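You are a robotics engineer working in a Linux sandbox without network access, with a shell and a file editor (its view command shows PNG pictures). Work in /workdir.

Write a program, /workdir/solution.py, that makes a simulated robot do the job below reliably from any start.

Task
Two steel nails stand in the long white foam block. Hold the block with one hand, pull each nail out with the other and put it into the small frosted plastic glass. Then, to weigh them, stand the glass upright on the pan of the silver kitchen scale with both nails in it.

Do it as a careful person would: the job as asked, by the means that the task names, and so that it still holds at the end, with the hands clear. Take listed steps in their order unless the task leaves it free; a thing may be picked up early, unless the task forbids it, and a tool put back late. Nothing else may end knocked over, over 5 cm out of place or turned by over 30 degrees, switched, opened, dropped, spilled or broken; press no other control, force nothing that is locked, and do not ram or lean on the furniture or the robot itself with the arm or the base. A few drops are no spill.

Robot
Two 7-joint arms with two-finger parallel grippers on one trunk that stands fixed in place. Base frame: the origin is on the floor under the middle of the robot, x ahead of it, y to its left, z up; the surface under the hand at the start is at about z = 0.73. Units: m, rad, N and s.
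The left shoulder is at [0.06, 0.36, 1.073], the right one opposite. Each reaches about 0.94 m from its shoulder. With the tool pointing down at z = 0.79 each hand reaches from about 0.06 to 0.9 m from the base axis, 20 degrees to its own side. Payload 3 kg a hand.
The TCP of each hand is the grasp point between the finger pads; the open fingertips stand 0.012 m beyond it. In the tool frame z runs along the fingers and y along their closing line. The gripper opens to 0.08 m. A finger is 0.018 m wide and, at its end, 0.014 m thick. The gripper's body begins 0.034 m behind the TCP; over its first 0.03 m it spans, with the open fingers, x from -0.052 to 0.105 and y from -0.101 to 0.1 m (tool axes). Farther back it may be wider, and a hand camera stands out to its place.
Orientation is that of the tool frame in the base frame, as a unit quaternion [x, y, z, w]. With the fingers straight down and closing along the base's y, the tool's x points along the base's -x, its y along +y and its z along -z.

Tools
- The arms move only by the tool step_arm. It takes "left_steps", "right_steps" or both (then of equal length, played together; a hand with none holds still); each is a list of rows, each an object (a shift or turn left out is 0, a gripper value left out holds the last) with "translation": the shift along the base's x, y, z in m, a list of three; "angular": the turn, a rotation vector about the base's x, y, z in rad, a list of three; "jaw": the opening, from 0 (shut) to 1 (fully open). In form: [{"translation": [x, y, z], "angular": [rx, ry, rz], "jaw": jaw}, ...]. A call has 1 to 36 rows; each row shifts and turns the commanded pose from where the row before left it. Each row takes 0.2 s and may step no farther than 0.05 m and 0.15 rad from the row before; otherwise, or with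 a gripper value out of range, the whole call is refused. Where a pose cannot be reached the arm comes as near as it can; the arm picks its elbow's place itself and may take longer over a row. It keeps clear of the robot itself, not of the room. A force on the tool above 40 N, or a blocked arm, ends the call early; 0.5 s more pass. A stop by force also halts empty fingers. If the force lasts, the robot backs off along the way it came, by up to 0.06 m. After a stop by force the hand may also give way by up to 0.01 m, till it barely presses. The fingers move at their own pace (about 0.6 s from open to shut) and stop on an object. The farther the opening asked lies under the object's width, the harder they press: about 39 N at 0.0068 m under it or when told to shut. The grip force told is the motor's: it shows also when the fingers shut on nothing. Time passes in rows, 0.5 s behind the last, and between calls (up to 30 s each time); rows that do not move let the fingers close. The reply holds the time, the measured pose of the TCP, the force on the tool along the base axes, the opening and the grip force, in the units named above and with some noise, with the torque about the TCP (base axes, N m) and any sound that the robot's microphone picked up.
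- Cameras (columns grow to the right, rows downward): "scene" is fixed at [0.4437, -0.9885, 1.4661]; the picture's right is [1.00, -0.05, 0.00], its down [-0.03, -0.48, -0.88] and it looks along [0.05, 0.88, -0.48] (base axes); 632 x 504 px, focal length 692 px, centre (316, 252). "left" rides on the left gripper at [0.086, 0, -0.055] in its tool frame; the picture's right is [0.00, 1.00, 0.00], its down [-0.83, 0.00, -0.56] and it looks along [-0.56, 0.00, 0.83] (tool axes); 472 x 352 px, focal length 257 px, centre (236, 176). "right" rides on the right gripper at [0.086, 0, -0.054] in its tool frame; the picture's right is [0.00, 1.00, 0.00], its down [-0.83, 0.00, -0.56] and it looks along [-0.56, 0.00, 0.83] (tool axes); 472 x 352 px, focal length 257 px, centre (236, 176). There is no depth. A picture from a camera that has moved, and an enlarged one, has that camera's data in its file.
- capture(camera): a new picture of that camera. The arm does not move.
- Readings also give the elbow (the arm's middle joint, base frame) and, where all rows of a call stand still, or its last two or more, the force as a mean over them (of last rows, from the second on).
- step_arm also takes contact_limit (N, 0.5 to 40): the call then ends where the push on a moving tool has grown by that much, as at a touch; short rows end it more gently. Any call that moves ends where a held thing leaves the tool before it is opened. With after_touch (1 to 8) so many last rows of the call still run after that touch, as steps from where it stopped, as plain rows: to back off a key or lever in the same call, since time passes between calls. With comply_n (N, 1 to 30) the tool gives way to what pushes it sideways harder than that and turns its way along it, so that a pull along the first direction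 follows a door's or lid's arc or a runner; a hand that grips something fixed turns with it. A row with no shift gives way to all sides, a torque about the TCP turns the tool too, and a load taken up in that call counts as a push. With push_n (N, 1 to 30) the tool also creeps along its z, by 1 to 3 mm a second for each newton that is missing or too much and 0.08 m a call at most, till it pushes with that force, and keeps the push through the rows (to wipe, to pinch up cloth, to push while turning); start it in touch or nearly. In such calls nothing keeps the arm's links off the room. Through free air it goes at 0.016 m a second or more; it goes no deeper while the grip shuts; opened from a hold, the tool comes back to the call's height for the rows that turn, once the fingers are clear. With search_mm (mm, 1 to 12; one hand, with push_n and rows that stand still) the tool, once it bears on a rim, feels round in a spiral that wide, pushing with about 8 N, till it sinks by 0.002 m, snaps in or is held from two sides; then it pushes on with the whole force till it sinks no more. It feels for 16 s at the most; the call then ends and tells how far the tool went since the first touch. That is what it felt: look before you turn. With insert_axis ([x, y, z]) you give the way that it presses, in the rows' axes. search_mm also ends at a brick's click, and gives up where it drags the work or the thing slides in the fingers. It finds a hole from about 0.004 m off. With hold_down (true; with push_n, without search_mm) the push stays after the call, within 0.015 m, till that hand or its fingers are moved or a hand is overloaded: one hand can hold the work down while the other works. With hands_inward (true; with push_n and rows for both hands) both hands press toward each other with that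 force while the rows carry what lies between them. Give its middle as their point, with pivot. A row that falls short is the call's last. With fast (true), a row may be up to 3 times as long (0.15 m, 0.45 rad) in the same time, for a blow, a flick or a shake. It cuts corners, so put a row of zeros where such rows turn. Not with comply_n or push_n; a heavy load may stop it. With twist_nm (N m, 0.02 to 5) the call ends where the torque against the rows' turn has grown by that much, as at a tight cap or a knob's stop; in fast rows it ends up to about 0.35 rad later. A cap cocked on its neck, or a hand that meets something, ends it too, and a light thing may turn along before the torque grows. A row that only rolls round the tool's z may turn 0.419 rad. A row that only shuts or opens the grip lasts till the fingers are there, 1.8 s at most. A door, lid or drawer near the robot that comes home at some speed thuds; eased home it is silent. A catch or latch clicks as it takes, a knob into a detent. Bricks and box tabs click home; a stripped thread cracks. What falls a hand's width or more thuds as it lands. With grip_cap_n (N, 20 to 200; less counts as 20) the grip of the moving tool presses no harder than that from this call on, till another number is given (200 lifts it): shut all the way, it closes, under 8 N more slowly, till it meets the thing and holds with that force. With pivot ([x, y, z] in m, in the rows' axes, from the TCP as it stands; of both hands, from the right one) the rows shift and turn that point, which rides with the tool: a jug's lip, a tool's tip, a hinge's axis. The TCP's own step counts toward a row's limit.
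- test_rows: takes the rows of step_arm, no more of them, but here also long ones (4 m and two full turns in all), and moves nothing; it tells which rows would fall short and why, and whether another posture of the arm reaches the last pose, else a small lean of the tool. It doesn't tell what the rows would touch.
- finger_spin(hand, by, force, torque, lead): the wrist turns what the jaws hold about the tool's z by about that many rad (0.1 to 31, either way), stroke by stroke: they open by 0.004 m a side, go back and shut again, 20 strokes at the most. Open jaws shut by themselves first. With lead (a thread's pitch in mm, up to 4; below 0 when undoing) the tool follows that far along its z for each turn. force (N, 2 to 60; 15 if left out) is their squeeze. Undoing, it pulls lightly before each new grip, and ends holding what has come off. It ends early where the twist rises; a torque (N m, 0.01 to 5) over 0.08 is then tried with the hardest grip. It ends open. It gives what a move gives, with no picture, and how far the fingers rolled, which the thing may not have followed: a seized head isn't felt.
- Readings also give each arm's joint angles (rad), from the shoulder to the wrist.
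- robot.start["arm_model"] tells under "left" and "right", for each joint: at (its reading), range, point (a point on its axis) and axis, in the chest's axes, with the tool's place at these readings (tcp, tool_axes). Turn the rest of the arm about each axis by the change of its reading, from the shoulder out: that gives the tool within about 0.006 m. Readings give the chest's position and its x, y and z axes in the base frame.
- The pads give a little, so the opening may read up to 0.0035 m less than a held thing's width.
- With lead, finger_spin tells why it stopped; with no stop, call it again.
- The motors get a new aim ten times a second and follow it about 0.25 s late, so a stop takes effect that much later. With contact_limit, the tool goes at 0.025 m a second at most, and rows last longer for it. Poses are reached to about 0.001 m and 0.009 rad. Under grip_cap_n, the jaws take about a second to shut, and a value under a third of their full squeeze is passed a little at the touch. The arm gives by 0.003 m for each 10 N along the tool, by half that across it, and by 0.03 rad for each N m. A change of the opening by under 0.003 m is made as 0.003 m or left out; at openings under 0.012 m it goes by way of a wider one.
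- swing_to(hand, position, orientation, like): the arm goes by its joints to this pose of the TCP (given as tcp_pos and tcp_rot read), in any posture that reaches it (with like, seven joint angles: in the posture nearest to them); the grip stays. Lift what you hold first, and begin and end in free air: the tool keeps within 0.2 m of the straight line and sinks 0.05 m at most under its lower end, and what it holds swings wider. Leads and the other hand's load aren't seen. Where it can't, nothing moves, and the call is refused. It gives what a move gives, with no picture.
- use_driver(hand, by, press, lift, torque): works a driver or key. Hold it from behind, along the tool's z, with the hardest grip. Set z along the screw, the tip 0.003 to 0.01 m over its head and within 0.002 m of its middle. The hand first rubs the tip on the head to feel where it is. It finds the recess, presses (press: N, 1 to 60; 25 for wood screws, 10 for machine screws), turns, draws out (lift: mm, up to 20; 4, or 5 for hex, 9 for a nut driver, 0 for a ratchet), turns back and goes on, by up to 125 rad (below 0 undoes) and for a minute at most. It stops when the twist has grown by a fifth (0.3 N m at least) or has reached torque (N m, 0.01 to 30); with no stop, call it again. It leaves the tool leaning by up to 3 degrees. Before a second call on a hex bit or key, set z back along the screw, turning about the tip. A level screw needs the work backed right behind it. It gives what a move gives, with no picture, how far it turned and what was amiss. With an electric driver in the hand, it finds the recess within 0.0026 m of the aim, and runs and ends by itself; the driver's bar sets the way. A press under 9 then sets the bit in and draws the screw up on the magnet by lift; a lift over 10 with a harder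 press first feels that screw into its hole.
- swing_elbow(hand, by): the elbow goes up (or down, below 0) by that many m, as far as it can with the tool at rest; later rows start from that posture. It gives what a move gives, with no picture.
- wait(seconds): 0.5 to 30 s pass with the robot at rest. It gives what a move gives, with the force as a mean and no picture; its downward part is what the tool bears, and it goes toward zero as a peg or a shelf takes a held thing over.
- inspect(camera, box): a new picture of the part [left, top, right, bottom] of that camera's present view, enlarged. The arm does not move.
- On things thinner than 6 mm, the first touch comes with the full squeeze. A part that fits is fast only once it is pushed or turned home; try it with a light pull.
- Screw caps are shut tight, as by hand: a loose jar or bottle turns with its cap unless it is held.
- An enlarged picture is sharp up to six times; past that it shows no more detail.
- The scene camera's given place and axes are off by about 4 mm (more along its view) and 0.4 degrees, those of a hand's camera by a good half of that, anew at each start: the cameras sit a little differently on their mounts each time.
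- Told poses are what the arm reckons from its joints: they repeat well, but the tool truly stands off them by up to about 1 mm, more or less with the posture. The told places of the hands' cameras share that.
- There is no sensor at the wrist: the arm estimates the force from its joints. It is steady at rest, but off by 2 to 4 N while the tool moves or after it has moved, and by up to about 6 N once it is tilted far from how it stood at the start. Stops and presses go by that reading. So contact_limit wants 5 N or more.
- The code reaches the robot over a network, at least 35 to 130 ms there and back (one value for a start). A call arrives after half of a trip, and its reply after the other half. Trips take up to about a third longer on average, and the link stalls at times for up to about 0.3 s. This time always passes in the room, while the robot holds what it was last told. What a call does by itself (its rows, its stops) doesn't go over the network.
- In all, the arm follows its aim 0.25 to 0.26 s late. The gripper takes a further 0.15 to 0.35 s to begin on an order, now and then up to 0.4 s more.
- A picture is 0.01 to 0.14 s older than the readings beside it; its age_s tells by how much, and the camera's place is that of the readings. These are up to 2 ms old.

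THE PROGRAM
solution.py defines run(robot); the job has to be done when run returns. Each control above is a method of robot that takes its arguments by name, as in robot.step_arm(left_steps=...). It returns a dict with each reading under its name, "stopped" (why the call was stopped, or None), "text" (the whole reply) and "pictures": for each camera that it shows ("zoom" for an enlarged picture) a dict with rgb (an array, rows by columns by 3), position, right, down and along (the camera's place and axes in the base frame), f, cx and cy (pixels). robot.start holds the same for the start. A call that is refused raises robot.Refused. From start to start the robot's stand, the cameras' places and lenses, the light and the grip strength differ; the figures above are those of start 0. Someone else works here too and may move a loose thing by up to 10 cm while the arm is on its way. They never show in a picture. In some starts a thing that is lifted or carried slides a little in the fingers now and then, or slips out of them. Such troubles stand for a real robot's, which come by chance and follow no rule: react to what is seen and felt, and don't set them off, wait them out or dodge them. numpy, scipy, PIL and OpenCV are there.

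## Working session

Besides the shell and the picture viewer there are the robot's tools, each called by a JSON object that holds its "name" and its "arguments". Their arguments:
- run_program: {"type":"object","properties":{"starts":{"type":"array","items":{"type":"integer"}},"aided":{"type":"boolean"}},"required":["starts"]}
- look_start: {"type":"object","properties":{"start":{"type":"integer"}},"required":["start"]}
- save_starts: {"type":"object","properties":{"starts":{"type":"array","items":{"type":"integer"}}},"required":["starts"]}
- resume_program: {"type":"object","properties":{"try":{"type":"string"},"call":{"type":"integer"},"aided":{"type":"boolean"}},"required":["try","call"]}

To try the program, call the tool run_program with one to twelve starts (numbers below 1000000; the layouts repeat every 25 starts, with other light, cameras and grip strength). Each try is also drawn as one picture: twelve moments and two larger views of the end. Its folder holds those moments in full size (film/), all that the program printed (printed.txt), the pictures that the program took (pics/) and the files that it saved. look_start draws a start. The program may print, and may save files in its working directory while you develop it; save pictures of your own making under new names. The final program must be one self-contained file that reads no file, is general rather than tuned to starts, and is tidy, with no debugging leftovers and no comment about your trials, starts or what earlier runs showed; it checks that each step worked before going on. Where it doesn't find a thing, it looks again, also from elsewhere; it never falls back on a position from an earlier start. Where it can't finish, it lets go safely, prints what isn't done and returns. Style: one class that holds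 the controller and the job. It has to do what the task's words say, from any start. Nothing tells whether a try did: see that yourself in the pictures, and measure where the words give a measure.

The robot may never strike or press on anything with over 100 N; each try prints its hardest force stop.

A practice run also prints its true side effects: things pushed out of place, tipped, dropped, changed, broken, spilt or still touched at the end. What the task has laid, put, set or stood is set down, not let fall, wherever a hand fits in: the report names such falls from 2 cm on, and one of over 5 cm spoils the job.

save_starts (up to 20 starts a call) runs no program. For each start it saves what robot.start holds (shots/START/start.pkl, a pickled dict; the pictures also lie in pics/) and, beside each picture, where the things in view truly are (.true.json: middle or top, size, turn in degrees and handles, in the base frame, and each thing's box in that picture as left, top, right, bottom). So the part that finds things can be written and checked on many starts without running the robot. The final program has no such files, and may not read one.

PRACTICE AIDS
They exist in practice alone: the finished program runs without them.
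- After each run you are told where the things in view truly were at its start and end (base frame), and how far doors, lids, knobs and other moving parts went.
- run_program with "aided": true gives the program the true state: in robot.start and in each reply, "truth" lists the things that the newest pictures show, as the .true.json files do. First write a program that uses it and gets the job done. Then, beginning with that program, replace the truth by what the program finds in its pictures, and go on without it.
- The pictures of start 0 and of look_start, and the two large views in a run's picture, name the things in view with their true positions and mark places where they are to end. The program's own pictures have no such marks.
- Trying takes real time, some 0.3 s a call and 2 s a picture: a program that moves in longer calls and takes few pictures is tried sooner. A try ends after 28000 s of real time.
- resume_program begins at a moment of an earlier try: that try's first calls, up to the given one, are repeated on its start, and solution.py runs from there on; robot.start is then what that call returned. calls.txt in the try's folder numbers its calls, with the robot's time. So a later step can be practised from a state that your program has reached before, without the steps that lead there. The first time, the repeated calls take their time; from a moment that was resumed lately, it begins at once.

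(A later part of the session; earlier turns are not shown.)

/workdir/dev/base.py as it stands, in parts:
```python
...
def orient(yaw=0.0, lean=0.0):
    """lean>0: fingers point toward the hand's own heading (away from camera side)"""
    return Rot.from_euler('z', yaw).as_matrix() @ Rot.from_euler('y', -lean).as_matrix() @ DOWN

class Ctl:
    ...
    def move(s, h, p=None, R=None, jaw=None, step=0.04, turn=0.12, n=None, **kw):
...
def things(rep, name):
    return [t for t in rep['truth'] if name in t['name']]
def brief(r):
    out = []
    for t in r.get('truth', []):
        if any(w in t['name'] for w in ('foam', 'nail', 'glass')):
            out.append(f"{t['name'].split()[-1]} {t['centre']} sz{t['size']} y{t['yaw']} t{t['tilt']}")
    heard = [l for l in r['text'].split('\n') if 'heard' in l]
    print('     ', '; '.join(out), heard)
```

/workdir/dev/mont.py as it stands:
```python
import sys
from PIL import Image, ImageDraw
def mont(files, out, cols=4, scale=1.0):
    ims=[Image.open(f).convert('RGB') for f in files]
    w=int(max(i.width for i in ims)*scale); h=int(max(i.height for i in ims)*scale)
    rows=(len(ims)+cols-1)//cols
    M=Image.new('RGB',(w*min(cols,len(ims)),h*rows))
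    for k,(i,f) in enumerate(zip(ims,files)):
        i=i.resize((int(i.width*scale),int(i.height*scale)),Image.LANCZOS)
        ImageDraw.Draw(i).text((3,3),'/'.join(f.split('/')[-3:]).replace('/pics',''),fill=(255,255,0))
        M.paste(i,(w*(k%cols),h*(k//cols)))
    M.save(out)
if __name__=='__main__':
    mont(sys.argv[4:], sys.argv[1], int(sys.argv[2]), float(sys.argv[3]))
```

```bash
cd /workdir && d=$(ls -d runs/* | tail -1); echo $d; cat $d/printed.txt | cut -c1-400; python3 dev/mont.py view/m.png 2 1.0 $d/pics/*zoom.png
```

```text
runs/004_start0
move right to [ 0.6  -0.25  1.  ] err [-0.5 -0.4  0. ] ang 0.003 F [0.3, -0.5, 1.5] w 0.0799 g 0.0 stop None t 1.1 real 1.8
move left to [0.6  0.1  0.95] err [-0.6 -0.5  0.1] ang 0.002 F [0.1, 0.8, 2.4] w 0.0799 g 0.0 stop None t 3.2 real 2.8
move left to [0.64 0.1  0.85] err [-0.9 -1.   0.1] ang 0.002 F [-0.5, -0.3, 3.1] w 0.0799 g 0.1 stop None t 4.3 real 1.9
move left to [0.64 0.1  0.8 ] err [-0.4 -0.7  0.5] ang 0.002 F [-0.5, -0.3, 3.3] w 0.0799 g 0.1 stop None t 5.5 real 1.9
      block [0.75, 0.1, 0.776] sz[0.272, 0.05, 0.093] y-180.0 t0; glass [0.75, -0.05, 0.763] sz[0.058, 0.058, 0.066] y90.0 t0; nail [0.701, 0.103, 0.835] sz[0.005, 0.005, 0.073] y-180.0 t0; nail [0.795, 0.102, 0.835] sz[0.005, 0.005, 0.073] y-180.0 t0 []
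move left to [0.64 0.1  0.8 ] err [-0.4 -0.4  0.2] ang 0.002 F [0.1, 0.1, 1.5] w 0.0561 g 0.1 stop None t 7.2 real 2.8
      block [0.75, 0.1, 0.776] sz[0.272, 0.05, 0.093] y-180.0 t0; glass [0.75, -0.05, 0.763] sz[0.058, 0.058, 0.066] y90.0 t0; nail [0.701, 0.103, 0.835] sz[0.005, 0.005, 0.073] y-180.0 t0; nail [0.795, 0.102, 0.835] sz[0.005, 0.005, 0.073] y-180.0 t0 []
move left to [0.64 0.1  0.8 ] err [-0.4 -0.4  0.2] ang 0.002 F [0.1, 0.2, 1.5] w 0.0521 g 0.0 stop None t 8.4 real 1.8
      block [0.75, 0.1, 0.776] sz[0.272, 0.05, 0.093] y-180.0 t0; glass [0.75, -0.05, 0.763] sz[0.058, 0.058, 0.066] y90.0 t0; nail [0.701, 0.103, 0.835] sz[0.005, 0.005, 0.073] y-180.0 t0; nail [0.795, 0.102, 0.835] sz[0.005, 0.005, 0.073] y-180.0 t0 []
move left to [0.64 0.1  0.8 ] err [-0.4 -0.4  0.3] ang 0.002 F [0.2, 0.1, 1.4] w 0.0492 g 0.4 stop None t 9.6 real 3.1
      block [0.75, 0.1, 0.777] sz[0.272, 0.05, 0.093] y-180.0 t0; glass [0.75, -0.05, 0.763] sz[0.058, 0.058, 0.066] y90.0 t0; nail [0.702, 0.102, 0.835] sz[0.005, 0.005, 0.073] y-180.0 t0; nail [0.795, 0.102, 0.835] sz[0.005, 0.005, 0.073] y-180.0 t0 []
move left to [0.64 0.1  0.8 ] err [-0.4 -0.3  0.3] ang 0.004 F [-0.8, 0.9, 1.3] w 0.0455 g 1.4 stop stopped in row 3 (left hand): the held thing left the tool; the commanded pose is now the measured one t 10.7 real 3.5
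      block [0.75, 0.1, 0.777] sz[0.272, 0.05, 0.093] y-179.0 t0; glass [0.75, -0.05, 0.763] sz[0.058, 0.058, 0.066] y90.0 t0; nail [0.702, 0.103, 0.835] sz[0.005, 0.005, 0.073] y-179.0 t0; nail [0.795, 0.103, 0.835] sz[0.005, 0.005, 0.073] y-179.0 t0 []
move left to [0.6396 0.0997 0.8003] err [-0.1 -0.1  0.2] ang 0.000 F [-0.9, 0.9, 1.8] w 0.0422 g 3.4 stop stopped in row 3 (left hand): the held thing left the tool; the commanded pose is now the measured one t 11.9 real 3.3
      block [0.75, 0.1, 0.776] sz[0.272, 0.05, 0.093] y-180.0 t0; glass [0.75, -0.05, 0.763] sz[0.058, 0.058, 0.066] y90.0 t0; nail [0.702, 0.102, 0.833] sz[0.005, 0.005, 0.073] y-180.0 t0; nail [0.795, 0.102, 0.835] sz[0.005, 0.005, 0.073] y-180.0 t0 ['heard: pop']
move left to [0.6395 0.0996 0.8005] err [-0.1  0.   0.1] ang 0.003 F [-0.8, 0.9, 1.6] w 0.0406 g 4.6 stop None t 13.5 real 3.2
      block [0.75, 0.1, 0.777] sz[0.272, 0.05, 0.093] y-180.0 t0; glass [0.75, -0.05, 0.763] sz[0.058, 0.058, 0.066] y90.0 t0; nail [0.702, 0.102, 0.833] sz[0.005, 0.005, 0.073] y-180.0 t0; nail [0.795, 0.101, 0.833] sz[0.005, 0.005, 0.073] y-180.0 t0 ['heard: snap']
move left to [0.6395 0.0996 0.8005] err [-0.3  0.   0.5] ang 0.003 F [-2.0, 0.4, 4.3] w 0.038 g 7.2 stop stopped in row 3 (left hand): the held thing left the tool; the commanded pose is now the measured one t 15.6 real 6.0
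      block [0.751, 0.1, 0.777] sz[0.272, 0.05, 0.093] y-180.0 t0; glass [0.75, -0.05, 0.763] sz[0.058, 0.058, 0.066] y90.0 t0; nail [0.702, 0.102, 0.833] sz[0.005, 0.005, 0.073] y-180.0 t0; nail [0.795, 0.101, 0.833] sz[0.005, 0.005, 0.073] y-180.0 t0 ['heard: pop']
move left to [0.6392 0.0996 0.801 ] err [-0.1 -0.1  0.5] ang 0.002 F [-2.1, -0.6, 2.0] w 0.036 g 10.4 stop None t 17.1 real 4.7
      block [0.751, 0.1, 0.777] sz[0.272, 0.05, 0.093] y-180.0 t0; glass [0.75, -0.05, 0.763] sz[0.058, 0.058, 0.066] y90.0 t0; nail [0.702, 0.101, 0.833] sz[0.005, 0.005, 0.073] y-180.0 t0; nail [0.796, 0.101, 0.833] sz[0.005, 0.005, 0.073] y-180.0 t0 ['heard: snap']
move left to [0.6392 0.0996 0.801 ] err [-0.2 -0.1  0.8] ang 0.002 F [-1.9, -0.3, 2.7] w 0.034 g 15.3 stop None t 18.5 real 4.2
      block [0.751, 0.1, 0.777] sz[0.272, 0.05, 0.093] y-180.0 t0; glass [0.75, -0.05, 0.763] sz[0.058, 0.058, 0.066] y90.0 t0; nail [0.702, 0.101, 0.833] sz[0.005, 0.005, 0.073] y-180.0 t0; nail [0.796, 0.101, 0.833] sz[0.005, 0.005, 0.073] y-180.0 t0 []
move left to [0.6392 0.0996 0.801 ] err [-0.3  0.   0.9] ang 0.002 F [-2.6, -0.4, 1.8] w 0.0323 g 24.4 stop None t 19.9 real 4.1
      block [0.751, 0.1, 0.777] sz[0.272, 0.05, 0.093] y-180.0 t0; glass [0.75, -0.05, 0.763] sz[0.058, 0.058, 0.066] y90.0 t0; nail [0.702, 0.101, 0.833] sz[0.005, 0.005, 0.073] y166.0 t0; nail [0.796, 0.101, 0.833] sz[0.005, 0.005, 0.073] y-175.0 t0 ['heard: pop']
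move left to [0.6392 0.0996 0.801 ] err [-0.4 -0.1 -0.4] ang 0.002 F [-2.7, 2.5, 2.7] w 0.0604 g 0.1 stop None t 21.4 real 3.8
      block [0.751, 0.1, 0.776] sz[0.272, 0.05, 0.093] y-180.0 t0; glass [0.75, -0.05, 0.763] sz[0.058, 0.058, 0.066] y90.0 t0; nail [0.702, 0.102, 0.833] sz[0.005, 0.005, 0.073] y163.0 t0; nail [0.796, 0.101, 0.833] sz[0.005, 0.005, 0.073] y-171.0 t0 []
```

View /workdir/view/m.png

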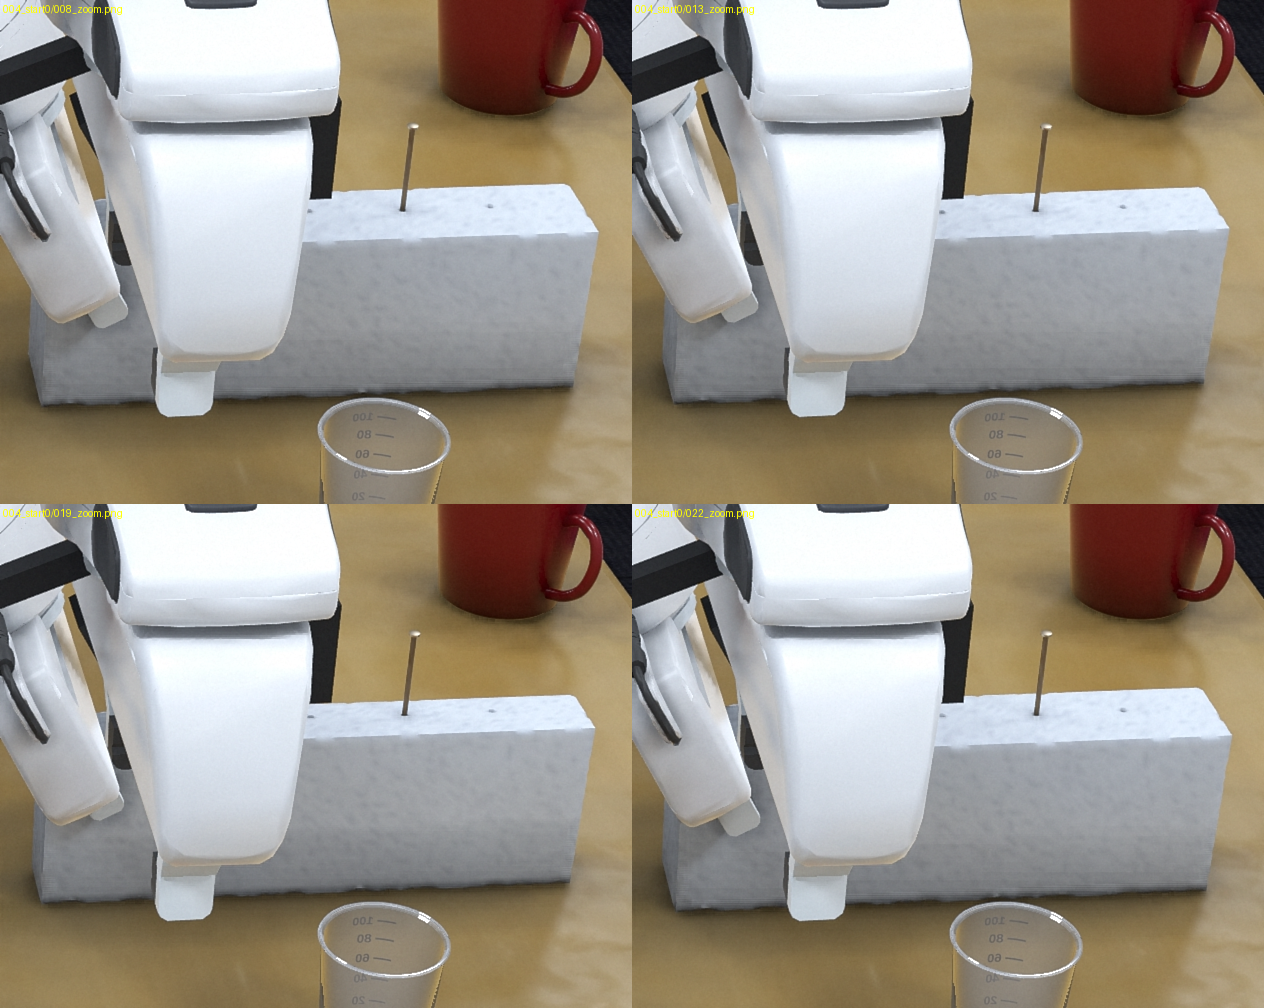

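```bash
cd /workdir && cat >> dev/base.py <<'E'
def orient2(heading, lean, flip=False):
    R = orient(np.radians(heading), np.radians(lean))
    return R @ np.diag([-1.0, -1.0, 1.0]) if flip else R
def short(t):
    s = t['text']
    return 'OK' if 'every row' in s else s[s.find(':')+1:][:150]
def spin(c, h, p, ang):
    """turn about the vertical by ang in a chosen direction while going to p"""
    p0, R0 = c.cmd[h]
    for k in (1, 2):
        r = c.move(h, p0 + (np.array(p)-p0)*k/2, Rot.from_euler('z', ang*k/2).as_matrix() @ R0, turn=0.14)
    return r
E
cat > dev/e3.py <<'E'
def run(robot):
    c = Ctl(robot)
    y0 = things(robot.start, 'foam')[0]['centre'][1]
    r = spin(c, 'left', [0.68, y0+0.25, 1.0], -np.pi)
    print(r['left_joint angles'])
    r = c.move('right', [0.58, y0, 0.95], orient2(0, 35))
    r = c.move('right', [0.615, y0, 0.84], orient2(0, 35))
    r = c.move('right', [0.635, y0, 0.803], orient2(0, 35), step=0.02)
    print(r['right_joint angles'], r['right_elbow'])
    for x in (0.701, 0.795):
      for head in (0, -20, -45, -70, -90):
        for lean in (0, 15, 30, 45):
            R = orient2(head, lean, True)
            save = dict(c.cmd)
            rows = c.rows('left', [x, y0+0.003, 0.93], R)
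            c.cmd['left'] = (np.array([x, y0+0.003, 0.93]), R)
            rows += c.rows('left', [x, y0+0.003, 0.858], R, step=0.01)
            c.cmd = save
            print(x, head, lean, len(rows), short(robot.test_rows(left_steps=rows)))
    robot.capture(camera='scene')
E
cat dev/base.py dev/e3.py > solution.py
```

```text
(no output)
```

{"name": "run_program", "arguments": {"starts": [4], "aided": true}}

```text
start 4: the program ran to its end; ended at 13 s after 46 calls; force stops 0; side effects: none; picture: runs/005_start4/film.png
truly, at the start (base frame, m): polystyrene foam block middle [0.75, 0.05, 0.776], turned -180.0 degrees; frosted plastic glass middle [0.75, -0.1, 0.763], turned 90.0 degrees; kitchen scale pan top [0.412, -0.03, 0.748], turned 90.0 degrees; steel nail middle [0.701, 0.053, 0.835], turned -180.0 degrees; plastic bowl middle [0.506, 0.324, 0.761], turned 90.0 degrees; steel nail middle [0.795, 0.052, 0.835], turned -180.0 degrees; kitchen scale tare button middle [0.516, 0.025, 0.749], slid to -0.0 (shut 0.0, open 0.002); plastic bowl middle [0.62, -0.23, 0.761], turned 90.0 degrees; teaspoon middle [0.39, 0.14, 0.737], turned 170.0 degrees; wooden cube middle [0.52, -0.362, 0.75], turned 98.0 degrees; funnel middle [0.35, -0.25, 0.792], turned 110.0 degrees; kitchen scale middle [0.43, -0.03, 0.739], turned 90.0 degrees; wooden cube middle [0.705, -0.375, 0.75], turned 60.0 degrees; wooden cube middle [0.645, -0.445, 0.75], turned 102.0 degrees; crumpled tissue middle [0.357, 0.445, 0.747], its own corners [[0.382, 0.5, 0.752], [0.391, 0.506, 0.759], [0.292, 0.475, 0.739], [0.296, 0.476, 0.734]], 28% lying open; plastic spoon middle [0.933, 0.346, 0.785], turned 31.0 degrees
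truly, at the end (base frame, m): polystyrene foam block middle [0.75, 0.05, 0.776], turned -180.0 degrees; frosted plastic glass middle [0.75, -0.1, 0.763], turned 90.0 degrees; steel nail middle [0.701, 0.053, 0.835], turned -180.0 degrees; kitchen scale tare button middle [0.516, 0.025, 0.749], slid to -0.0 (shut 0.0, open 0.002); steel nail middle [0.795, 0.052, 0.835], turned -180.0 degrees; kitchen scale middle [0.43, -0.03, 0.739], turned 90.0 degrees; plastic bowl middle [0.62, -0.23, 0.761], turned 90.0 degrees; plastic bowl middle [0.506, 0.324, 0.761], turned 90.0 degrees; plastic spoon middle [0.933, 0.346, 0.785], turned 31.0 degrees; large plastic mug middle [0.949, 0.339, 0.773], turned -60.0 degrees; funnel middle [0.35, -0.25, 0.792], turned 110.0 degrees; wooden cube middle [0.52, -0.362, 0.75], turned 98.0 degrees; crumpled tissue middle [0.357, 0.445, 0.747], its own corners [[0.382, 0.5, 0.752], [0.391, 0.506, 0.759], [0.292, 0.475, 0.739], [0.296, 0.476, 0.734]], 28% lying open; wooden cube middle [0.705, -0.375, 0.75], turned 60.0 degrees; deep plastic plate middle [0.338, 0.435, 0.746], turned 90.0 degrees
truly, parts that move: kitchen scale tare button slides from 0 (shut) to 2 (open) mm: -0 at the start, -0 to -0 on the way, -0 at the end
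he arm would meet the other arm; short by 0.003 m and 0.0 rad; no clear posture reaches the last pose fr
0.701 -70 0 19 OK
0.701 -70 15 19 OK
0.701 -70 30 19 OK
0.701 -70 45 20 OK
0.701 -90 0 22  row 14 (row 14: joint 7 at its end (1 is at the shoulder); short by 0.009 m and 0.052 rad; another posture of the arm reaches the last pose)
0.701 -90 15 22  row 14 (row 14: joint 7 at its end (1 is at the shoulder); short by 0.013 m and 0.087 rad; another posture of the arm reaches the last pose)
0.701 -90 30 22  row 14, 20 (row 14: joint 2, 7 at its end (1 is at the shoulder); short by 0.018 m and 0.122 rad; another posture of the arm reaches the last pose)
0.701 -90 45 23  row 14, 15, 20 (row 14: joint 2, 7 at its end (1 is at the shoulder); short by 0.014 m and 0.105 rad; another posture of the arm reaches the last pos
0.795 0 0 16 OK
0.795 0 15 16 OK
0.795 0 30 16  row 15, 16 (row 15: the arm would meet the other arm; short by 0.007 m and 0.0 rad; no clear posture reaches the last pose from here; it does with th
0.795 0 45 16  row 16 (row 16: the arm would meet the other arm; short by 0.006 m and 0.0 rad; no clear posture reaches the last pose from here; it does with the to
0.795 -20 0 16 OK
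0.795 -20 15 16 OK
0.795 -20 30 16 OK
0.795 -20 45 16 OK
0.795 -45 0 16 OK
0.795 -45 15 16 OK
0.795 -45 30 16 OK
0.795 -45 45 18  row 16, 17, 18 (row 16: the arm would meet the other arm; short by 0.004 m and 0.0 rad; another posture of the arm reaches the last pose)
0.795 -70 0 19  row 11 (row 11: joint 7 at its end (1 is at the shoulder); short by 0.007 m and 0.035 rad; another posture of the arm reaches the last pose)
0.795 -70 15 19 OK
0.795 -70 30 19 OK
0.795 -70 45 20  row 15, 19 (row 15: joint 2, 7 at its end (1 is at the shoulder); short by 0.01 m and 0.017 rad; another posture of the arm reaches the last pose)
0.795 -90 0 22  row 12, 13, 14 (row 12: joint 7 at its end (1 is at the shoulder); short by 0.01 m and 0.052 rad; another posture of the arm reaches the last pose)
0.795 -90 15 22  row 12, 13, 14, 20 (row 12: joint 7 at its end (1 is at the shoulder); short by 0.008 m and 0.035 rad; another posture of the arm reaches the last po
0.795 -90 30 22  row 12, 13, 14, 21 (row 12: joint 2, 7 at its end (1 is at the shoulder); short by 0.01 m and 0.052 rad; another posture of the arm reaches the last 
0.795 -90 45 23  row 13, 14, 15, 19, 23 (row 13: joint 2, 7 at its end (1 is at the shoulder); short by 0.018 m and 0.122 rad; another posture of the arm reaches the
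```

```bash
cd /workdir && d=$(ls -d runs/* | tail -1); echo $d; cat $d/printed.txt | cut -c1-170; cp $d/pics/$(ls $d/pics | grep scene.png | tail -1) view/m.png
```

```text
runs/005_start4
move left to [0.633  0.2465 0.9951] err [-0.8  0.7 -0.6] ang 0.003 F [-0.9, 0.4, 1.0] w 0.08 g 0.1 stop None t 3.0 real 4.3
move left to [0.68 0.3  1.  ] err [-0.4  0.5  0.3] ang 0.007 F [-1.4, -0.3, -0.2] w 0.08 g 0.0 stop None t 5.9 real 3.7
[-0.171, 0.304, 0.291, 1.868, -0.105, 0.986, -2.985]
move right to [0.58 0.05 0.95] err [-0.7  0.3  0.2] ang 0.004 F [0.9, 0.7, 1.7] w 0.08 g 0.1 stop None t 8.1 real 2.3
move right to [0.615 0.05  0.84 ] err [-0.6 -0.5  1.1] ang 0.005 F [2.0, 0.3, 1.0] w 0.08 g 0.1 stop None t 9.3 real 1.1
move right to [0.635 0.05  0.803] err [-0.6 -0.6  0.4] ang 0.004 F [0.9, 0.4, 2.1] w 0.08 g 0.0 stop None t 10.5 real 1.2
[0.59, 0.761, 0.016, 1.751, -1.29, 0.354, 1.773] [0.29, -0.2047, 1.2449]
0.701 0 0 15 OK
0.701 0 15 15  row 11, 12, 13, 14, 15 (row 11: the arm would meet the other arm; short by 0.009 m and 0.0 rad; no clear posture reaches the last pose from here; it 
0.701 0 30 15  row 7, 10, 11, 12, 13, 14, 15 (row 7: the arm would meet the other arm; short by 0.012 m and 0.017 rad; no clear posture reaches the last pose from h
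0.701 0 45 15  row 7, 8, 9, 10, 11, 12, 13, 14, 15 (row 7: the arm would meet the other arm; short by 0.005 m and 0.017 rad; no clear posture reaches the last pose 
0.701 -20 0 15 OK
0.701 -20 15 15  row 13, 14, 15 (row 13: the arm would meet the other arm; short by 0.009 m and 0.0 rad; no clear posture reaches the last pose from here; it does wit
0.701 -20 30 15 OK
0.701 -20 45 16  row 8, 11, 12, 13, 14, 15, 16 (row 8: the arm would meet the other arm; short by 0.021 m and 0.07 rad; no clear posture reaches the last pose from he
0.701 -45 0 15 OK
0.701 -45 15 15 OK
0.701 -45 30 16  row 15, 16 (row 15: the arm would meet the other arm; short by 0.009 m and 0.0 rad; no clear posture reaches the last pose from here; it does with th
0.701 -45 45 18  row 11, 12, 13, 14, 15, 16, 17, 18 (row 11: the arm would meet the other arm; short by 0.003 m and 0.0 rad; no clear posture reaches the last pose fr
0.701 -70 0 19 OK
0.701 -70 15 19 OK
0.701 -70 30 19 OK
0.701 -70 45 20 OK
0.701 -90 0 22  row 14 (row 14: joint 7 at its end (1 is at the shoulder); short by 0.009 m and 0.052 rad; another posture of the arm reaches the last pose)
0.701 -90 15 22  row 14 (row 14: joint 7 at its end (1 is at the shoulder); short by 0.013 m and 0.087 rad; another posture of the arm reaches the last pose)
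0.701 -90 30 22  row 14, 20 (row 14: joint 2, 7 at its end (1 is at the shoulder); short by 0.018 m and 0.122 rad; another posture of the arm reaches the last pose)
0.701 -90 45 23  row 14, 15, 20 (row 14: joint 2, 7 at its end (1 is at the shoulder); short by 0.014 m and 0.105 rad; another posture of the arm reaches the last pos
0.795 0 0 16 OK
0.795 0 15 16 OK
0.795 0 30 16  row 15, 16 (row 15: the arm would meet the other arm; short by 0.007 m and 0.0 rad; no clear posture reaches the last pose from here; it does with th
0.795 0 45 16  row 16 (row 16: the arm would meet the other arm; short by 0.006 m and 0.0 rad; no clear posture reaches the last pose from here; it does with the to
0.795 -20 0 16 OK
0.795 -20 15 16 OK
0.795 -20 30 16 OK
0.795 -20 45 16 OK
0.795 -45 0 16 OK
0.795 -45 15 16 OK
0.795 -45 30 16 OK
0.795 -45 45 18  row 16, 17, 18 (row 16: the arm would meet the other arm; short by 0.004 m and 0.0 rad; another posture of the arm reaches the last pose)
0.795 -70 0 19  row 11 (row 11: joint 7 at its end (1 is at the shoulder); short by 0.007 m and 0.035 rad; another posture of the arm reaches the last pose)
0.795 -70 15 19 OK
0.795 -70 30 19 OK
0.795 -70 45 20  row 15, 19 (row 15: joint 2, 7 at its end (1 is at the shoulder); short by 0.01 m and 0.017 rad; another posture of the arm reaches the last pose)
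0.795 -90 0 22  row 12, 13, 14 (row 12: joint 7 at its end (1 is at the shoulder); short by 0.01 m and 0.052 rad; another posture of the arm reaches the last pose)
0.795 -90 15 22  row 12, 13, 14, 20 (row 12: joint 7 at its end (1 is at the shoulder); short by 0.008 m and 0.035 rad; another posture of the arm reaches the last po
0.795 -90 30 22  row 12, 13, 14, 21 (row 12: joint 2, 7 at its end (1 is at the shoulder); short by 0.01 m and 0.052 rad; another posture of the arm reaches the last 
0.795 -90 45 23  row 13, 14, 15, 19, 23 (row 13: joint 2, 7 at its end (1 is at the shoulder); short by 0.018 m and 0.122 rad; another posture of the arm reaches the 
```

```bash
cd /workdir && sed -i '1a import builtins\ndef print(*a):\n    with open("log.txt", "a") as f: builtins.print(*a, file=f)' dev/base.py && cat > dev/e4.py <<'E'
def run(robot):
    c = Ctl(robot)
    y0 = things(robot.start, 'foam')[0]['centre'][1]
    r = spin(c, 'left', [0.68, y0+0.25, 1.0], -np.pi)
    r = c.move('right', [0.58, y0, 0.95], orient2(0, 35))
    r = c.move('right', [0.615, y0, 0.84], orient2(0, 35))
    r = c.move('right', [0.64, y0, 0.803], orient2(0, 35), step=0.02)
    r = c.move('right', jaw=0.0455/0.08, n=4); brief(r)
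    R = orient2(0, 0, True)
    c.move('left', [0.701, y0+0.003, 0.93], R, jaw=0.3)
    robot.capture(camera='left')
    r = c.move('left', [0.701, y0+0.003, 0.866], R, step=0.02); brief(r)
    robot.capture(camera='left')
    r = c.move('left', jaw=0, n=4); brief(r)
    robot.capture(camera='left')
    robot.inspect(camera='scene', box=[200, 120, 480, 380])
    for k in range(10):
        r = c.move('left', c.cmd['left'][0]+[0, 0, 0.001 if k < 6 else 0.002], n=3); brief(r)
        print('   right F', r['right_contact_force'], r['right_wrist_torque'], r['right_gripper_width'], r['right_grip_force'])
E
cat dev/base.py dev/e4.py > solution.py
cat > dev/last.sh <<'E'
d=$(ls -d /workdir/runs/* | tail -1); echo $d
cat $d/log.txt | sed -e 's/sz\[[^]]*\]//g' -e 's/glass \[[^;]*;//' | cut -c1-${1:-200}
E
```

```text
(no output)
```

{"name": "run_program", "arguments": {"starts": [4], "aided": true}}

```text
start 4: the program ran to its end; ended at 29 s after 23 calls; force stops 0; side effects: foam block is still touched; nail is still touched; picture: runs/006_start4/film.png
truly, at the start (base frame, m): polystyrene foam block middle [0.75, 0.05, 0.776], turned -180.0 degrees; frosted plastic glass middle [0.75, -0.1, 0.763], turned 90.0 degrees; kitchen scale pan top [0.412, -0.03, 0.748], turned 90.0 degrees; steel nail middle [0.701, 0.053, 0.835], turned -180.0 degrees; plastic bowl middle [0.506, 0.324, 0.761], turned 90.0 degrees; steel nail middle [0.795, 0.052, 0.835], turned -180.0 degrees; kitchen scale tare button middle [0.516, 0.025, 0.749], slid to -0.0 (shut 0.0, open 0.002); plastic bowl middle [0.62, -0.23, 0.761], turned 90.0 degrees; teaspoon middle [0.39, 0.14, 0.737], turned 170.0 degrees; wooden cube middle [0.52, -0.362, 0.75], turned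 98.0 degrees; funnel middle [0.35, -0.25, 0.792], turned 110.0 degrees; kitchen scale middle [0.43, -0.03, 0.739], turned 90.0 degrees; wooden cube middle [0.705, -0.375, 0.75], turned 60.0 degrees; wooden cube middle [0.645, -0.445, 0.75], turned 102.0 degrees; crumpled tissue middle [0.357, 0.445, 0.747], its own corners [[0.382, 0.5, 0.752], [0.391, 0.506, 0.759], [0.292, 0.475, 0.739], [0.296, 0.476, 0.734]], 28% lying open; plastic spoon middle [0.933, 0.346, 0.785], turned 31.0 degrees
truly, at the end (base frame, m): polystyrene foam block middle [0.75, 0.05, 0.777], turned -180.0 degrees; frosted plastic glass middle [0.75, -0.1, 0.763], turned 90.0 degrees; steel nail middle [0.702, 0.053, 0.849], turned -180.0 degrees; steel nail middle [0.795, 0.052, 0.835], turned -180.0 degrees; kitchen scale middle [0.43, -0.03, 0.739], turned 90.0 degrees; plastic bowl middle [0.62, -0.23, 0.761], turned 90.0 degrees; plastic bowl middle [0.506, 0.324, 0.761], turned 90.0 degrees; plastic spoon middle [0.933, 0.346, 0.785], turned 31.0 degrees; large plastic mug middle [0.949, 0.339, 0.773], turned -60.0 degrees; funnel middle [0.35, -0.25, 0.792], turned 110.0 degrees; wooden cube middle [0.52, -0.362, 0.75], turned 98.0 degrees; wooden cube middle [0.705, -0.375, 0.75], turned 60.0 degrees
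truly, parts that move: kitchen scale tare button slides from 0 (shut) to 2 (open) mm: -0 at the start, -0 to -0 on the way, -0 at the end
```

```bash
cd /workdir && sh dev/last.sh; d=$(ls -d runs/* | tail -1); ls $d/pics | grep png;  python3 dev/mont.py view/m.png 2 1.0 $(ls $d/pics/*.png | grep -v 000_)
```

```text
/workdir/runs/006_start4
move left to [0.633  0.2465 0.9951] err [-0.8  0.7 -0.6] ang 0.003 F [-0.9, 0.4, 1.0] w 0.08 g 0.1 stop None t 3.0 real 3.5
move left to [0.68 0.3  1.  ] err [-0.4  0.5  0.3] ang 0.007 F [-1.4, -0.3, -0.2] w 0.08 g 0.0 stop None t 5.9 real 3.3
move right to [0.58 0.05 0.95] err [-0.7  0.3  0.2] ang 0.004 F [0.9, 0.7, 1.7] w 0.08 g 0.1 stop None t 8.1 real 2.2
move right to [0.615 0.05  0.84 ] err [-0.6 -0.5  1.1] ang 0.005 F [2.0, 0.3, 1.0] w 0.08 g 0.1 stop None t 9.3 real 1.1
move right to [0.64  0.05  0.803] err [-0.4  0.2  0.5] ang 0.005 F [0.9, 0.6, 2.1] w 0.08 g 0.0 stop None t 10.5 real 1.3
move right to [0.64  0.05  0.803] err [-0.3 -0.1  0.4] ang 0.005 F [1.1, 0.3, 1.7] w 0.0445 g 2.3 stop stopped in row 4 (right hand): the held thing left the tool; the commanded pose is now the measur
      block [0.75, 0.05, 0.777]  y-180.0 t0;  nail [0.702, 0.053, 0.835]  y-180.0 t0; nail [0.795, 0.052, 0.835]  y-180.0 t0 []
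move left to [0.701 0.053 0.93 ] err [-0.2  1.1 -0.2] ang 0.007 F [0.4, 0.8, 0.3] w 0.0236 g 0.1 stop None t 13.9 real 4.4
move left to [0.701 0.053 0.866] err [0.1 0.6 0.2] ang 0.003 F [-0.6, 0.1, -0.2] w 0.0236 g 0.0 stop None t 15.3 real 2.9
      block [0.75, 0.05, 0.777]  y-180.0 t0;  nail [0.702, 0.053, 0.835]  y-180.0 t0; nail [0.795, 0.052, 0.835]  y-180.0 t0 []
move left to [0.701 0.053 0.866] err [0.1 0.7 0.1] ang 0.004 F [-0.4, -0.1, -0.2] w 0.004 g 32.0 stop None t 17.2 real 4.5
      block [0.75, 0.05, 0.777]  y-180.0 t0;  nail [0.702, 0.053, 0.835]  y-180.0 t0; nail [0.795, 0.053, 0.835]  y-180.0 t0 []
move left to [0.701 0.053 0.867] err [ 0.   0.7 -0.5] ang 0.003 F [-0.3, -0.2, -0.5] w 0.004 g 32.4 stop None t 18.5 real 2.7
      block [0.75, 0.05, 0.777]  y-180.0 t0;  nail [0.702, 0.053, 0.835]  y-180.0 t0; nail [0.795, 0.053, 0.836]  y-180.0 t0 []
   right F [1.9, 0.7, 3.1] [-0.04, 0.27, 0.01] 0.0445 2.1
move left to [0.701 0.053 0.868] err [ 0.1  0.6 -0.2] ang 0.003 F [-0.6, 0.1, -0.9] w 0.004 g 32.0 stop None t 19.7 real 2.5
      block [0.75, 0.05, 0.777]  y-180.0 t0;  nail [0.702, 0.053, 0.837]  y-180.0 t0; nail [0.795, 0.052, 0.835]  y-180.0 t0 ['heard: pop']
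   right F [1.8, 0.5, 2.8] [-0.04, 0.28, 0.0] 0.0445 2.7
move left to [0.701 0.053 0.869] err [ 0.1  0.8 -0.4] ang 0.004 F [-0.4, 0.2, -0.6] w 0.004 g 31.5 stop None t 20.8 real 2.6
      block [0.75, 0.05, 0.777]  y-180.0 t0;  nail [0.702, 0.053, 0.837]  y-180.0 t0; nail [0.795, 0.052, 0.835]  y-180.0 t0 []
   right F [1.9, 0.5, 2.6] [-0.02, 0.29, -0.01] 0.0445 2.1
move left to [0.701 0.053 0.87 ] err [ 0.1  0.9 -0.4] ang 0.004 F [-0.5, -0.2, -0.3] w 0.004 g 31.4 stop None t 22.0 real 3.4
      block [0.75, 0.05, 0.777]  y-180.0 t0;  nail [0.702, 0.053, 0.838]  y-180.0 t0; nail [0.795, 0.052, 0.835]  y-180.0 t0 []
   right F [2.1, 0.6, 2.4] [-0.03, 0.31, -0.02] 0.0445 1.5
move left to [0.701 0.053 0.871] err [-0.1  1.  -0.6] ang 0.004 F [-0.5, 0.3, -0.4] w 0.004 g 31.5 stop None t 23.2 real 3.5
      block [0.75, 0.05, 0.777]  y-180.0 t0;  nail [0.702, 0.053, 0.839]  y-180.0 t1; nail [0.795, 0.052, 0.835]  y-180.0 t0 []
   right F [1.9, 0.4, 2.4] [-0.04, 0.31, -0.02] 0.0445 1.8
move left to [0.701 0.053 0.872] err [ 0.1  0.7 -0.6] ang 0.004 F [-0.5, 0.1, -0.4] w 0.004 g 32.1 stop None t 24.4 real 3.2
      block [0.75, 0.05, 0.777]  y-180.0 t0;  nail [0.702, 0.053, 0.84]  y-180.0 t1; nail [0.795, 0.052, 0.835]  y-180.0 t0 []
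   right F [2.3, 0.7, 2.4] [-0.03, 0.31, -0.03] 0.0445 2.2
move left to [0.701 0.053 0.874] err [ 0.2  0.8 -0.6] ang 0.004 F [-0.3, 0.2, -0.9] w 0.004 g 31.8 stop None t 25.5 real 2.4
      block [0.75, 0.05, 0.777]  y-180.0 t0;  nail [0.702, 0.053, 0.843]  y-180.0 t1; nail [0.795, 0.052, 0.835]  y-180.0 t0 []
   right F [2.1, 0.5, 2.5] [-0.04, 0.31, -0.03] 0.0445 2.0
move left to [0.701 0.053 0.876] err [-0.1  0.8 -0.2] ang 0.003 F [0.3, 0.5, -0.8] w 0.004 g 32.0 stop None t 26.7 real 2.4
      block [0.75, 0.05, 0.776]  y-180.0 t0;  nail [0.702, 0.053, 0.845]  y-180.0 t1; nail [0.795, 0.052, 0.835]  y-180.0 t0 []
   right F [1.8, 0.5, 2.9] [-0.04, 0.27, -0.04] 0.0445 1.8
move left to [0.701 0.053 0.878] err [-0.2  1.1  0.1] ang 0.003 F [-0.2, 0.7, -0.7] w 0.004 g 32.5 stop None t 27.9 real 2.9
      block [0.75, 0.05, 0.777]  y-180.0 t0;  nail [0.702, 0.053, 0.847]  y-180.0 t1; nail [0.795, 0.052, 0.835]  y-180.0 t0 []
   right F [1.9, 0.4, 2.7] [-0.04, 0.29, -0.02] 0.0445 2.2
move left to [0.701 0.053 0.88 ] err [0.2 0.9 0.4] ang 0.003 F [-0.1, 0.8, -0.8] w 0.004 g 31.7 stop None t 29.1 real 2.5
      block [0.75, 0.05, 0.777]  y-180.0 t0;  nail [0.702, 0.053, 0.849]  y-180.0 t1; nail [0.795, 0.052, 0.835]  y-180.0 t0 []
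   right F [1.8, 0.4, 2.9] [-0.03, 0.29, -0.03] 0.0445 1.9
000_left.png
000_right.png
000_scene.png
010_left.png
012_left.png
015_left.png
016_zoom.png
```

View /workdir/view/m.png

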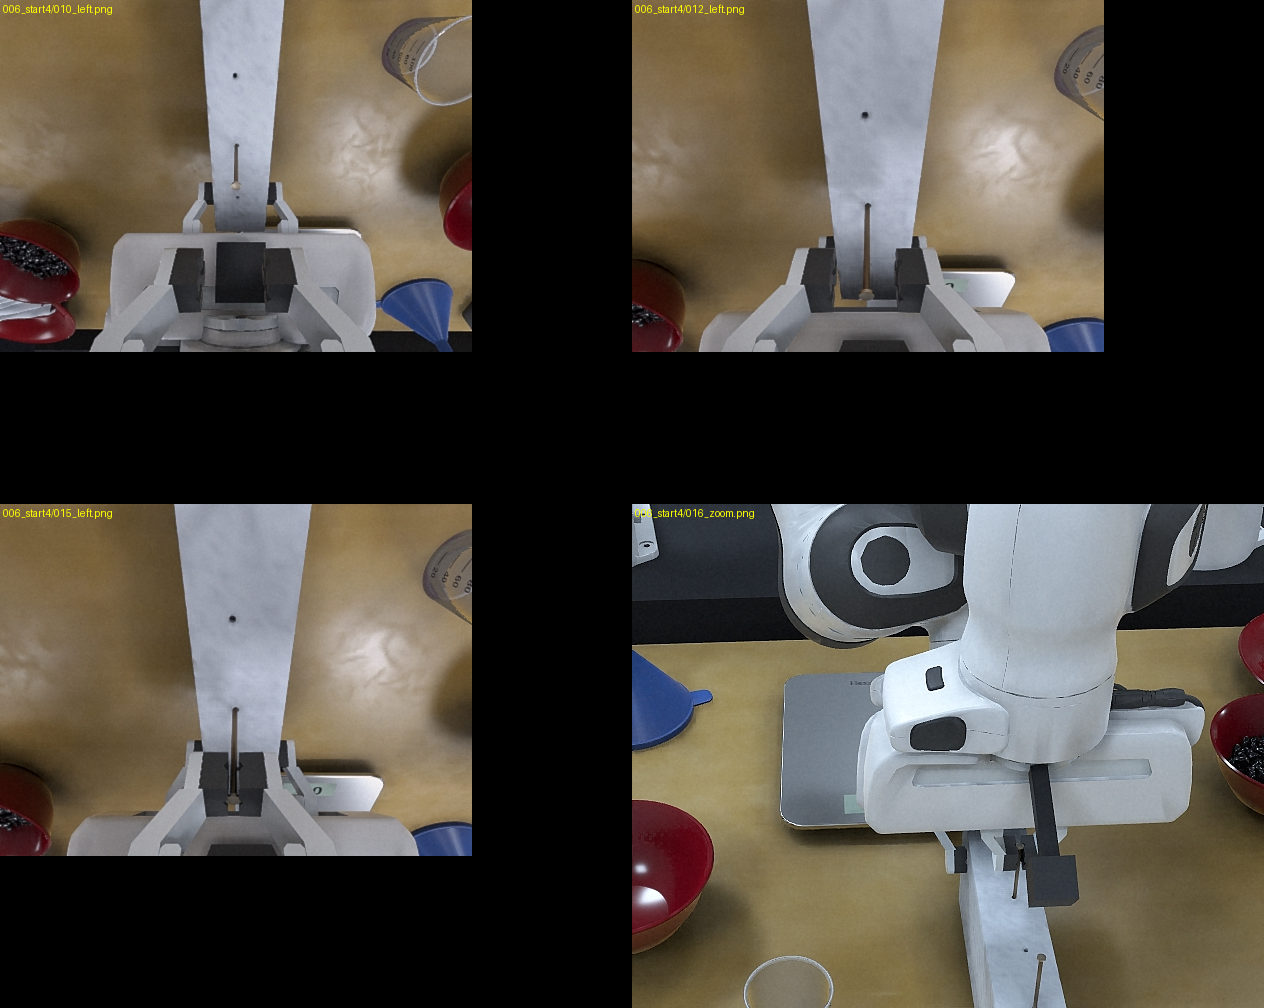

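```bash
cd /workdir && cat > dev/e5.py <<'E'
SH = {'left': np.array([0.06, 0.36]), 'right': np.array([0.06, -0.36])}
class A(Ctl):
    def __init__(s, robot):
        super().__init__(robot); s.known = {}; s.note(robot.start)
    def note(s, r):
        for t in r.get('truth', []):
            n = t['name']
            if 'centre' in t and n != 'steel nail' and 'cube' not in n and 'bowl' not in n:
                o = s.known.get(n)
                if o and np.linalg.norm(np.subtract(o['centre'], t['centre'])) > 0.006:
                    print('   MOVED', n, o['centre'], '->', t['centre'], t.get('yaw'), t.get('tilt'))
            s.known[n] = t
    def move(s, *a, **k):
        r = super().move(*a, **k); s.note(r); brief(r); return r
    def nails(s):
        return sorted([np.array(t['centre']) for t in things(s.last, 'nail')], key=lambda p: p[0])
def run(robot):
    c = A(robot)
    blk = lambda: c.known['polystyrene foam block']
    gl = lambda: np.array(c.known['frosted plastic glass']['centre'])
    c.move('right', [0.55, -0.25, 1.0])
    spin(c, 'left', [0.68, 0.33, 1.0], -np.pi)
    c.note(robot.capture(camera='left'))
    offs = [np.array([-0.049, 0.003]), np.array([0.045, 0.002])]
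    for k in (0, 1):
        for _ in range(3):
            b = np.array(blk()['centre']); yaw = (blk()['yaw'] + 90) % 180 - 90
            u = np.array([np.cos(np.radians(yaw)), np.sin(np.radians(yaw)), 0]); v = np.cross([0, 0, 1], u)
            g = b + u*(-0.11 + 0.05*k); g[2] = 0.803
            R = orient2(yaw, 35)
            c.move('right', g - 0.05*u + [0, 0, 0.13], R, jaw=1)
            c.move('right', g - 0.025*u + [0, 0, 0.045], R)
            if np.linalg.norm(np.array(blk()['centre']) - b) < 0.004: break
        c.move('right', g, R, step=0.02)
        c.move('right', jaw=0.046/0.08, n=4)
        n = b + u*offs[k][0] + v*offs[k][1]
        R = orient2(yaw - 20, 12*k, True)
        c.move('left', [n[0], n[1], 0.93], R, jaw=0.3)
        c.move('left', [n[0], n[1], 0.857], R, step=0.02)
        c.move('left', jaw=0, n=3)
        robot.capture(camera='left')
        c.move('left', [n[0], n[1], 0.865], step=0.002)
        c.move('left', [n[0], n[1], 0.90], step=0.01)
        c.move('right', jaw=1, n=2)
        c.move('right', g - 0.04*u + [0, 0, 0.05])
        c.move('right', [0.42, -0.22, 0.98], orient2(0, 0))
        for _ in range(3):
            p = gl(); d = p[:2] - SH['left']; dist = np.linalg.norm(d); d /= dist
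            lean = float(np.clip((dist - 0.74)*250, 12, 45))
            Rg = orient2(np.degrees(np.arctan2(d[1], d[0])), lean, True)
            ax = Rg @ R.T @ np.array([0, 0, -1.0])
            tip = np.array([p[0], p[1], 0.738]) + np.append(ax[:2], 0)*0.059*0.7
            tcp = tip - ax*0.059
            c.move('left', [tcp[0], tcp[1], 0.90], Rg)
            c.move('left', [tcp[0], tcp[1], 0.87], Rg)
            if np.linalg.norm(gl() - p) < 0.004: break
        robot.capture(camera='left')
        c.move('left', tcp, step=0.015)
        c.move('left', jaw=0.013/0.08, n=3)
        c.move('left', tcp + [0, 0, 0.07], step=0.02)
        robot.capture(camera='left')
        c.move('left', [0.68, 0.33, 1.0], orient2(0, 0, True), jaw=1)
    for _ in range(3):
        p = gl()
        c.move('right', [p[0], p[1], 0.90], orient2(0, 0), jaw=1)
        c.move('right', [p[0], p[1], 0.83], orient2(0, 0), jaw=1)
        if np.linalg.norm(gl() - p) < 0.004: break
    robot.capture(camera='right')
    c.move('right', [p[0], p[1], 0.783], step=0.015)
    for w in (0.060, 0.056, 0.053, 0.050):
        r = c.move('right', jaw=w/0.08, n=3)
        if r['right_grip_force'] > 5: break
    c.move('right', [p[0], p[1], 0.813], step=0.01)
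    robot.capture(camera='right')
    s = c.known['kitchen scale pan']['top']
    c.move('right', [(s[0]+p[0])/2, (s[1]+p[1])/2, 0.813], step=0.02)
    s = c.known['kitchen scale pan']['top']
    c.move('right', [s[0], s[1], 0.813], step=0.02)
    s = c.known['kitchen scale pan']['top']
    c.move('right', [s[0], s[1], 0.813], step=0.02)
    c.move('right', [s[0], s[1], 0.8015], step=0.004)
    c.move('right', jaw=1, n=3)
    c.move('right', [s[0], s[1], 0.92], step=0.02)
    robot.capture(camera='right')
E
cat dev/base.py dev/e5.py > solution.py
```

```text
(no output)
```

{"name": "run_program", "arguments": {"starts": [4], "aided": true}}

```text
start 4: the program ran to its end; ended at 90 s after 62 calls; force stops 0; side effects: none; picture: runs/007_start4/film.png
truly, at the start (base frame, m): polystyrene foam block middle [0.75, 0.05, 0.776], turned -180.0 degrees; frosted plastic glass middle [0.75, -0.1, 0.763], turned 90.0 degrees; kitchen scale pan top [0.412, -0.03, 0.748], turned 90.0 degrees; steel nail middle [0.701, 0.053, 0.835], turned -180.0 degrees; plastic bowl middle [0.506, 0.324, 0.761], turned 90.0 degrees; steel nail middle [0.795, 0.052, 0.835], turned -180.0 degrees; kitchen scale tare button middle [0.516, 0.025, 0.749], slid to -0.0 (shut 0.0, open 0.002); plastic bowl middle [0.62, -0.23, 0.761], turned 90.0 degrees; teaspoon middle [0.39, 0.14, 0.737], turned 170.0 degrees; wooden cube middle [0.52, -0.362, 0.75], turned 98.0 degrees; funnel middle [0.35, -0.25, 0.792], turned 110.0 degrees; kitchen scale middle [0.43, -0.03, 0.739], turned 90.0 degrees; wooden cube middle [0.705, -0.375, 0.75], turned 60.0 degrees; wooden cube middle [0.645, -0.445, 0.75], turned 102.0 degrees; crumpled tissue middle [0.357, 0.445,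 0.747], its own corners [[0.382, 0.5, 0.752], [0.391, 0.506, 0.759], [0.292, 0.475, 0.739], [0.296, 0.476, 0.734]], 28% lying open; plastic spoon middle [0.933, 0.346, 0.785], turned 31.0 degrees
truly, at the end (base frame, m): polystyrene foam block middle [0.749, 0.05, 0.776], turned -180.0 degrees; frosted plastic glass middle [0.413, -0.029, 0.781], turned 90.0 degrees; kitchen scale pan top [0.412, -0.03, 0.748], turned 90.0 degrees; steel nail middle [0.406, -0.033, 0.784], turned 154.0 degrees; steel nail middle [0.41, -0.03, 0.782], turned 167.0 degrees; kitchen scale middle [0.43, -0.03, 0.739], turned 90.0 degrees; kitchen scale tare button middle [0.516, 0.025, 0.749], slid to -0.0 (shut 0.0, open 0.002); teaspoon middle [0.39, 0.14, 0.737], turned 170.0 degrees; funnel middle [0.35, -0.25, 0.792], turned 110.0 degrees; plastic bowl middle [0.506, 0.324, 0.761], turned 90.0 degrees; plastic bowl middle [0.62, -0.23, 0.761], turned 90.0 degrees; large plastic mug middle [0.949, 0.339, 0.773], turned -60.0 degrees; wooden cube middle [0.52, -0.362, 0.75], turned 98.0 degrees; crumpled tissue middle [0.357, 0.445, 0.747], its own corners [[0.382, 0.5, 0.752], [0.391, 0.506, 0.759], [0.292, 0.475, 0.739], [0.296, 0.476, 0.734]], 28% lying open; deep plastic plate middle [0.338, 0.435, 0.746], turned 90.0 degrees
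truly, parts that move: kitchen scale tare button slides from 0 (shut) to 2 (open) mm: -0 at the start, -0 to -0 on the way, -0 at the end; measuring tape hook slides from 0 (shut) to 45 (open) mm: -0 at the start, -0 to -0 on the way, -0 at the end
```

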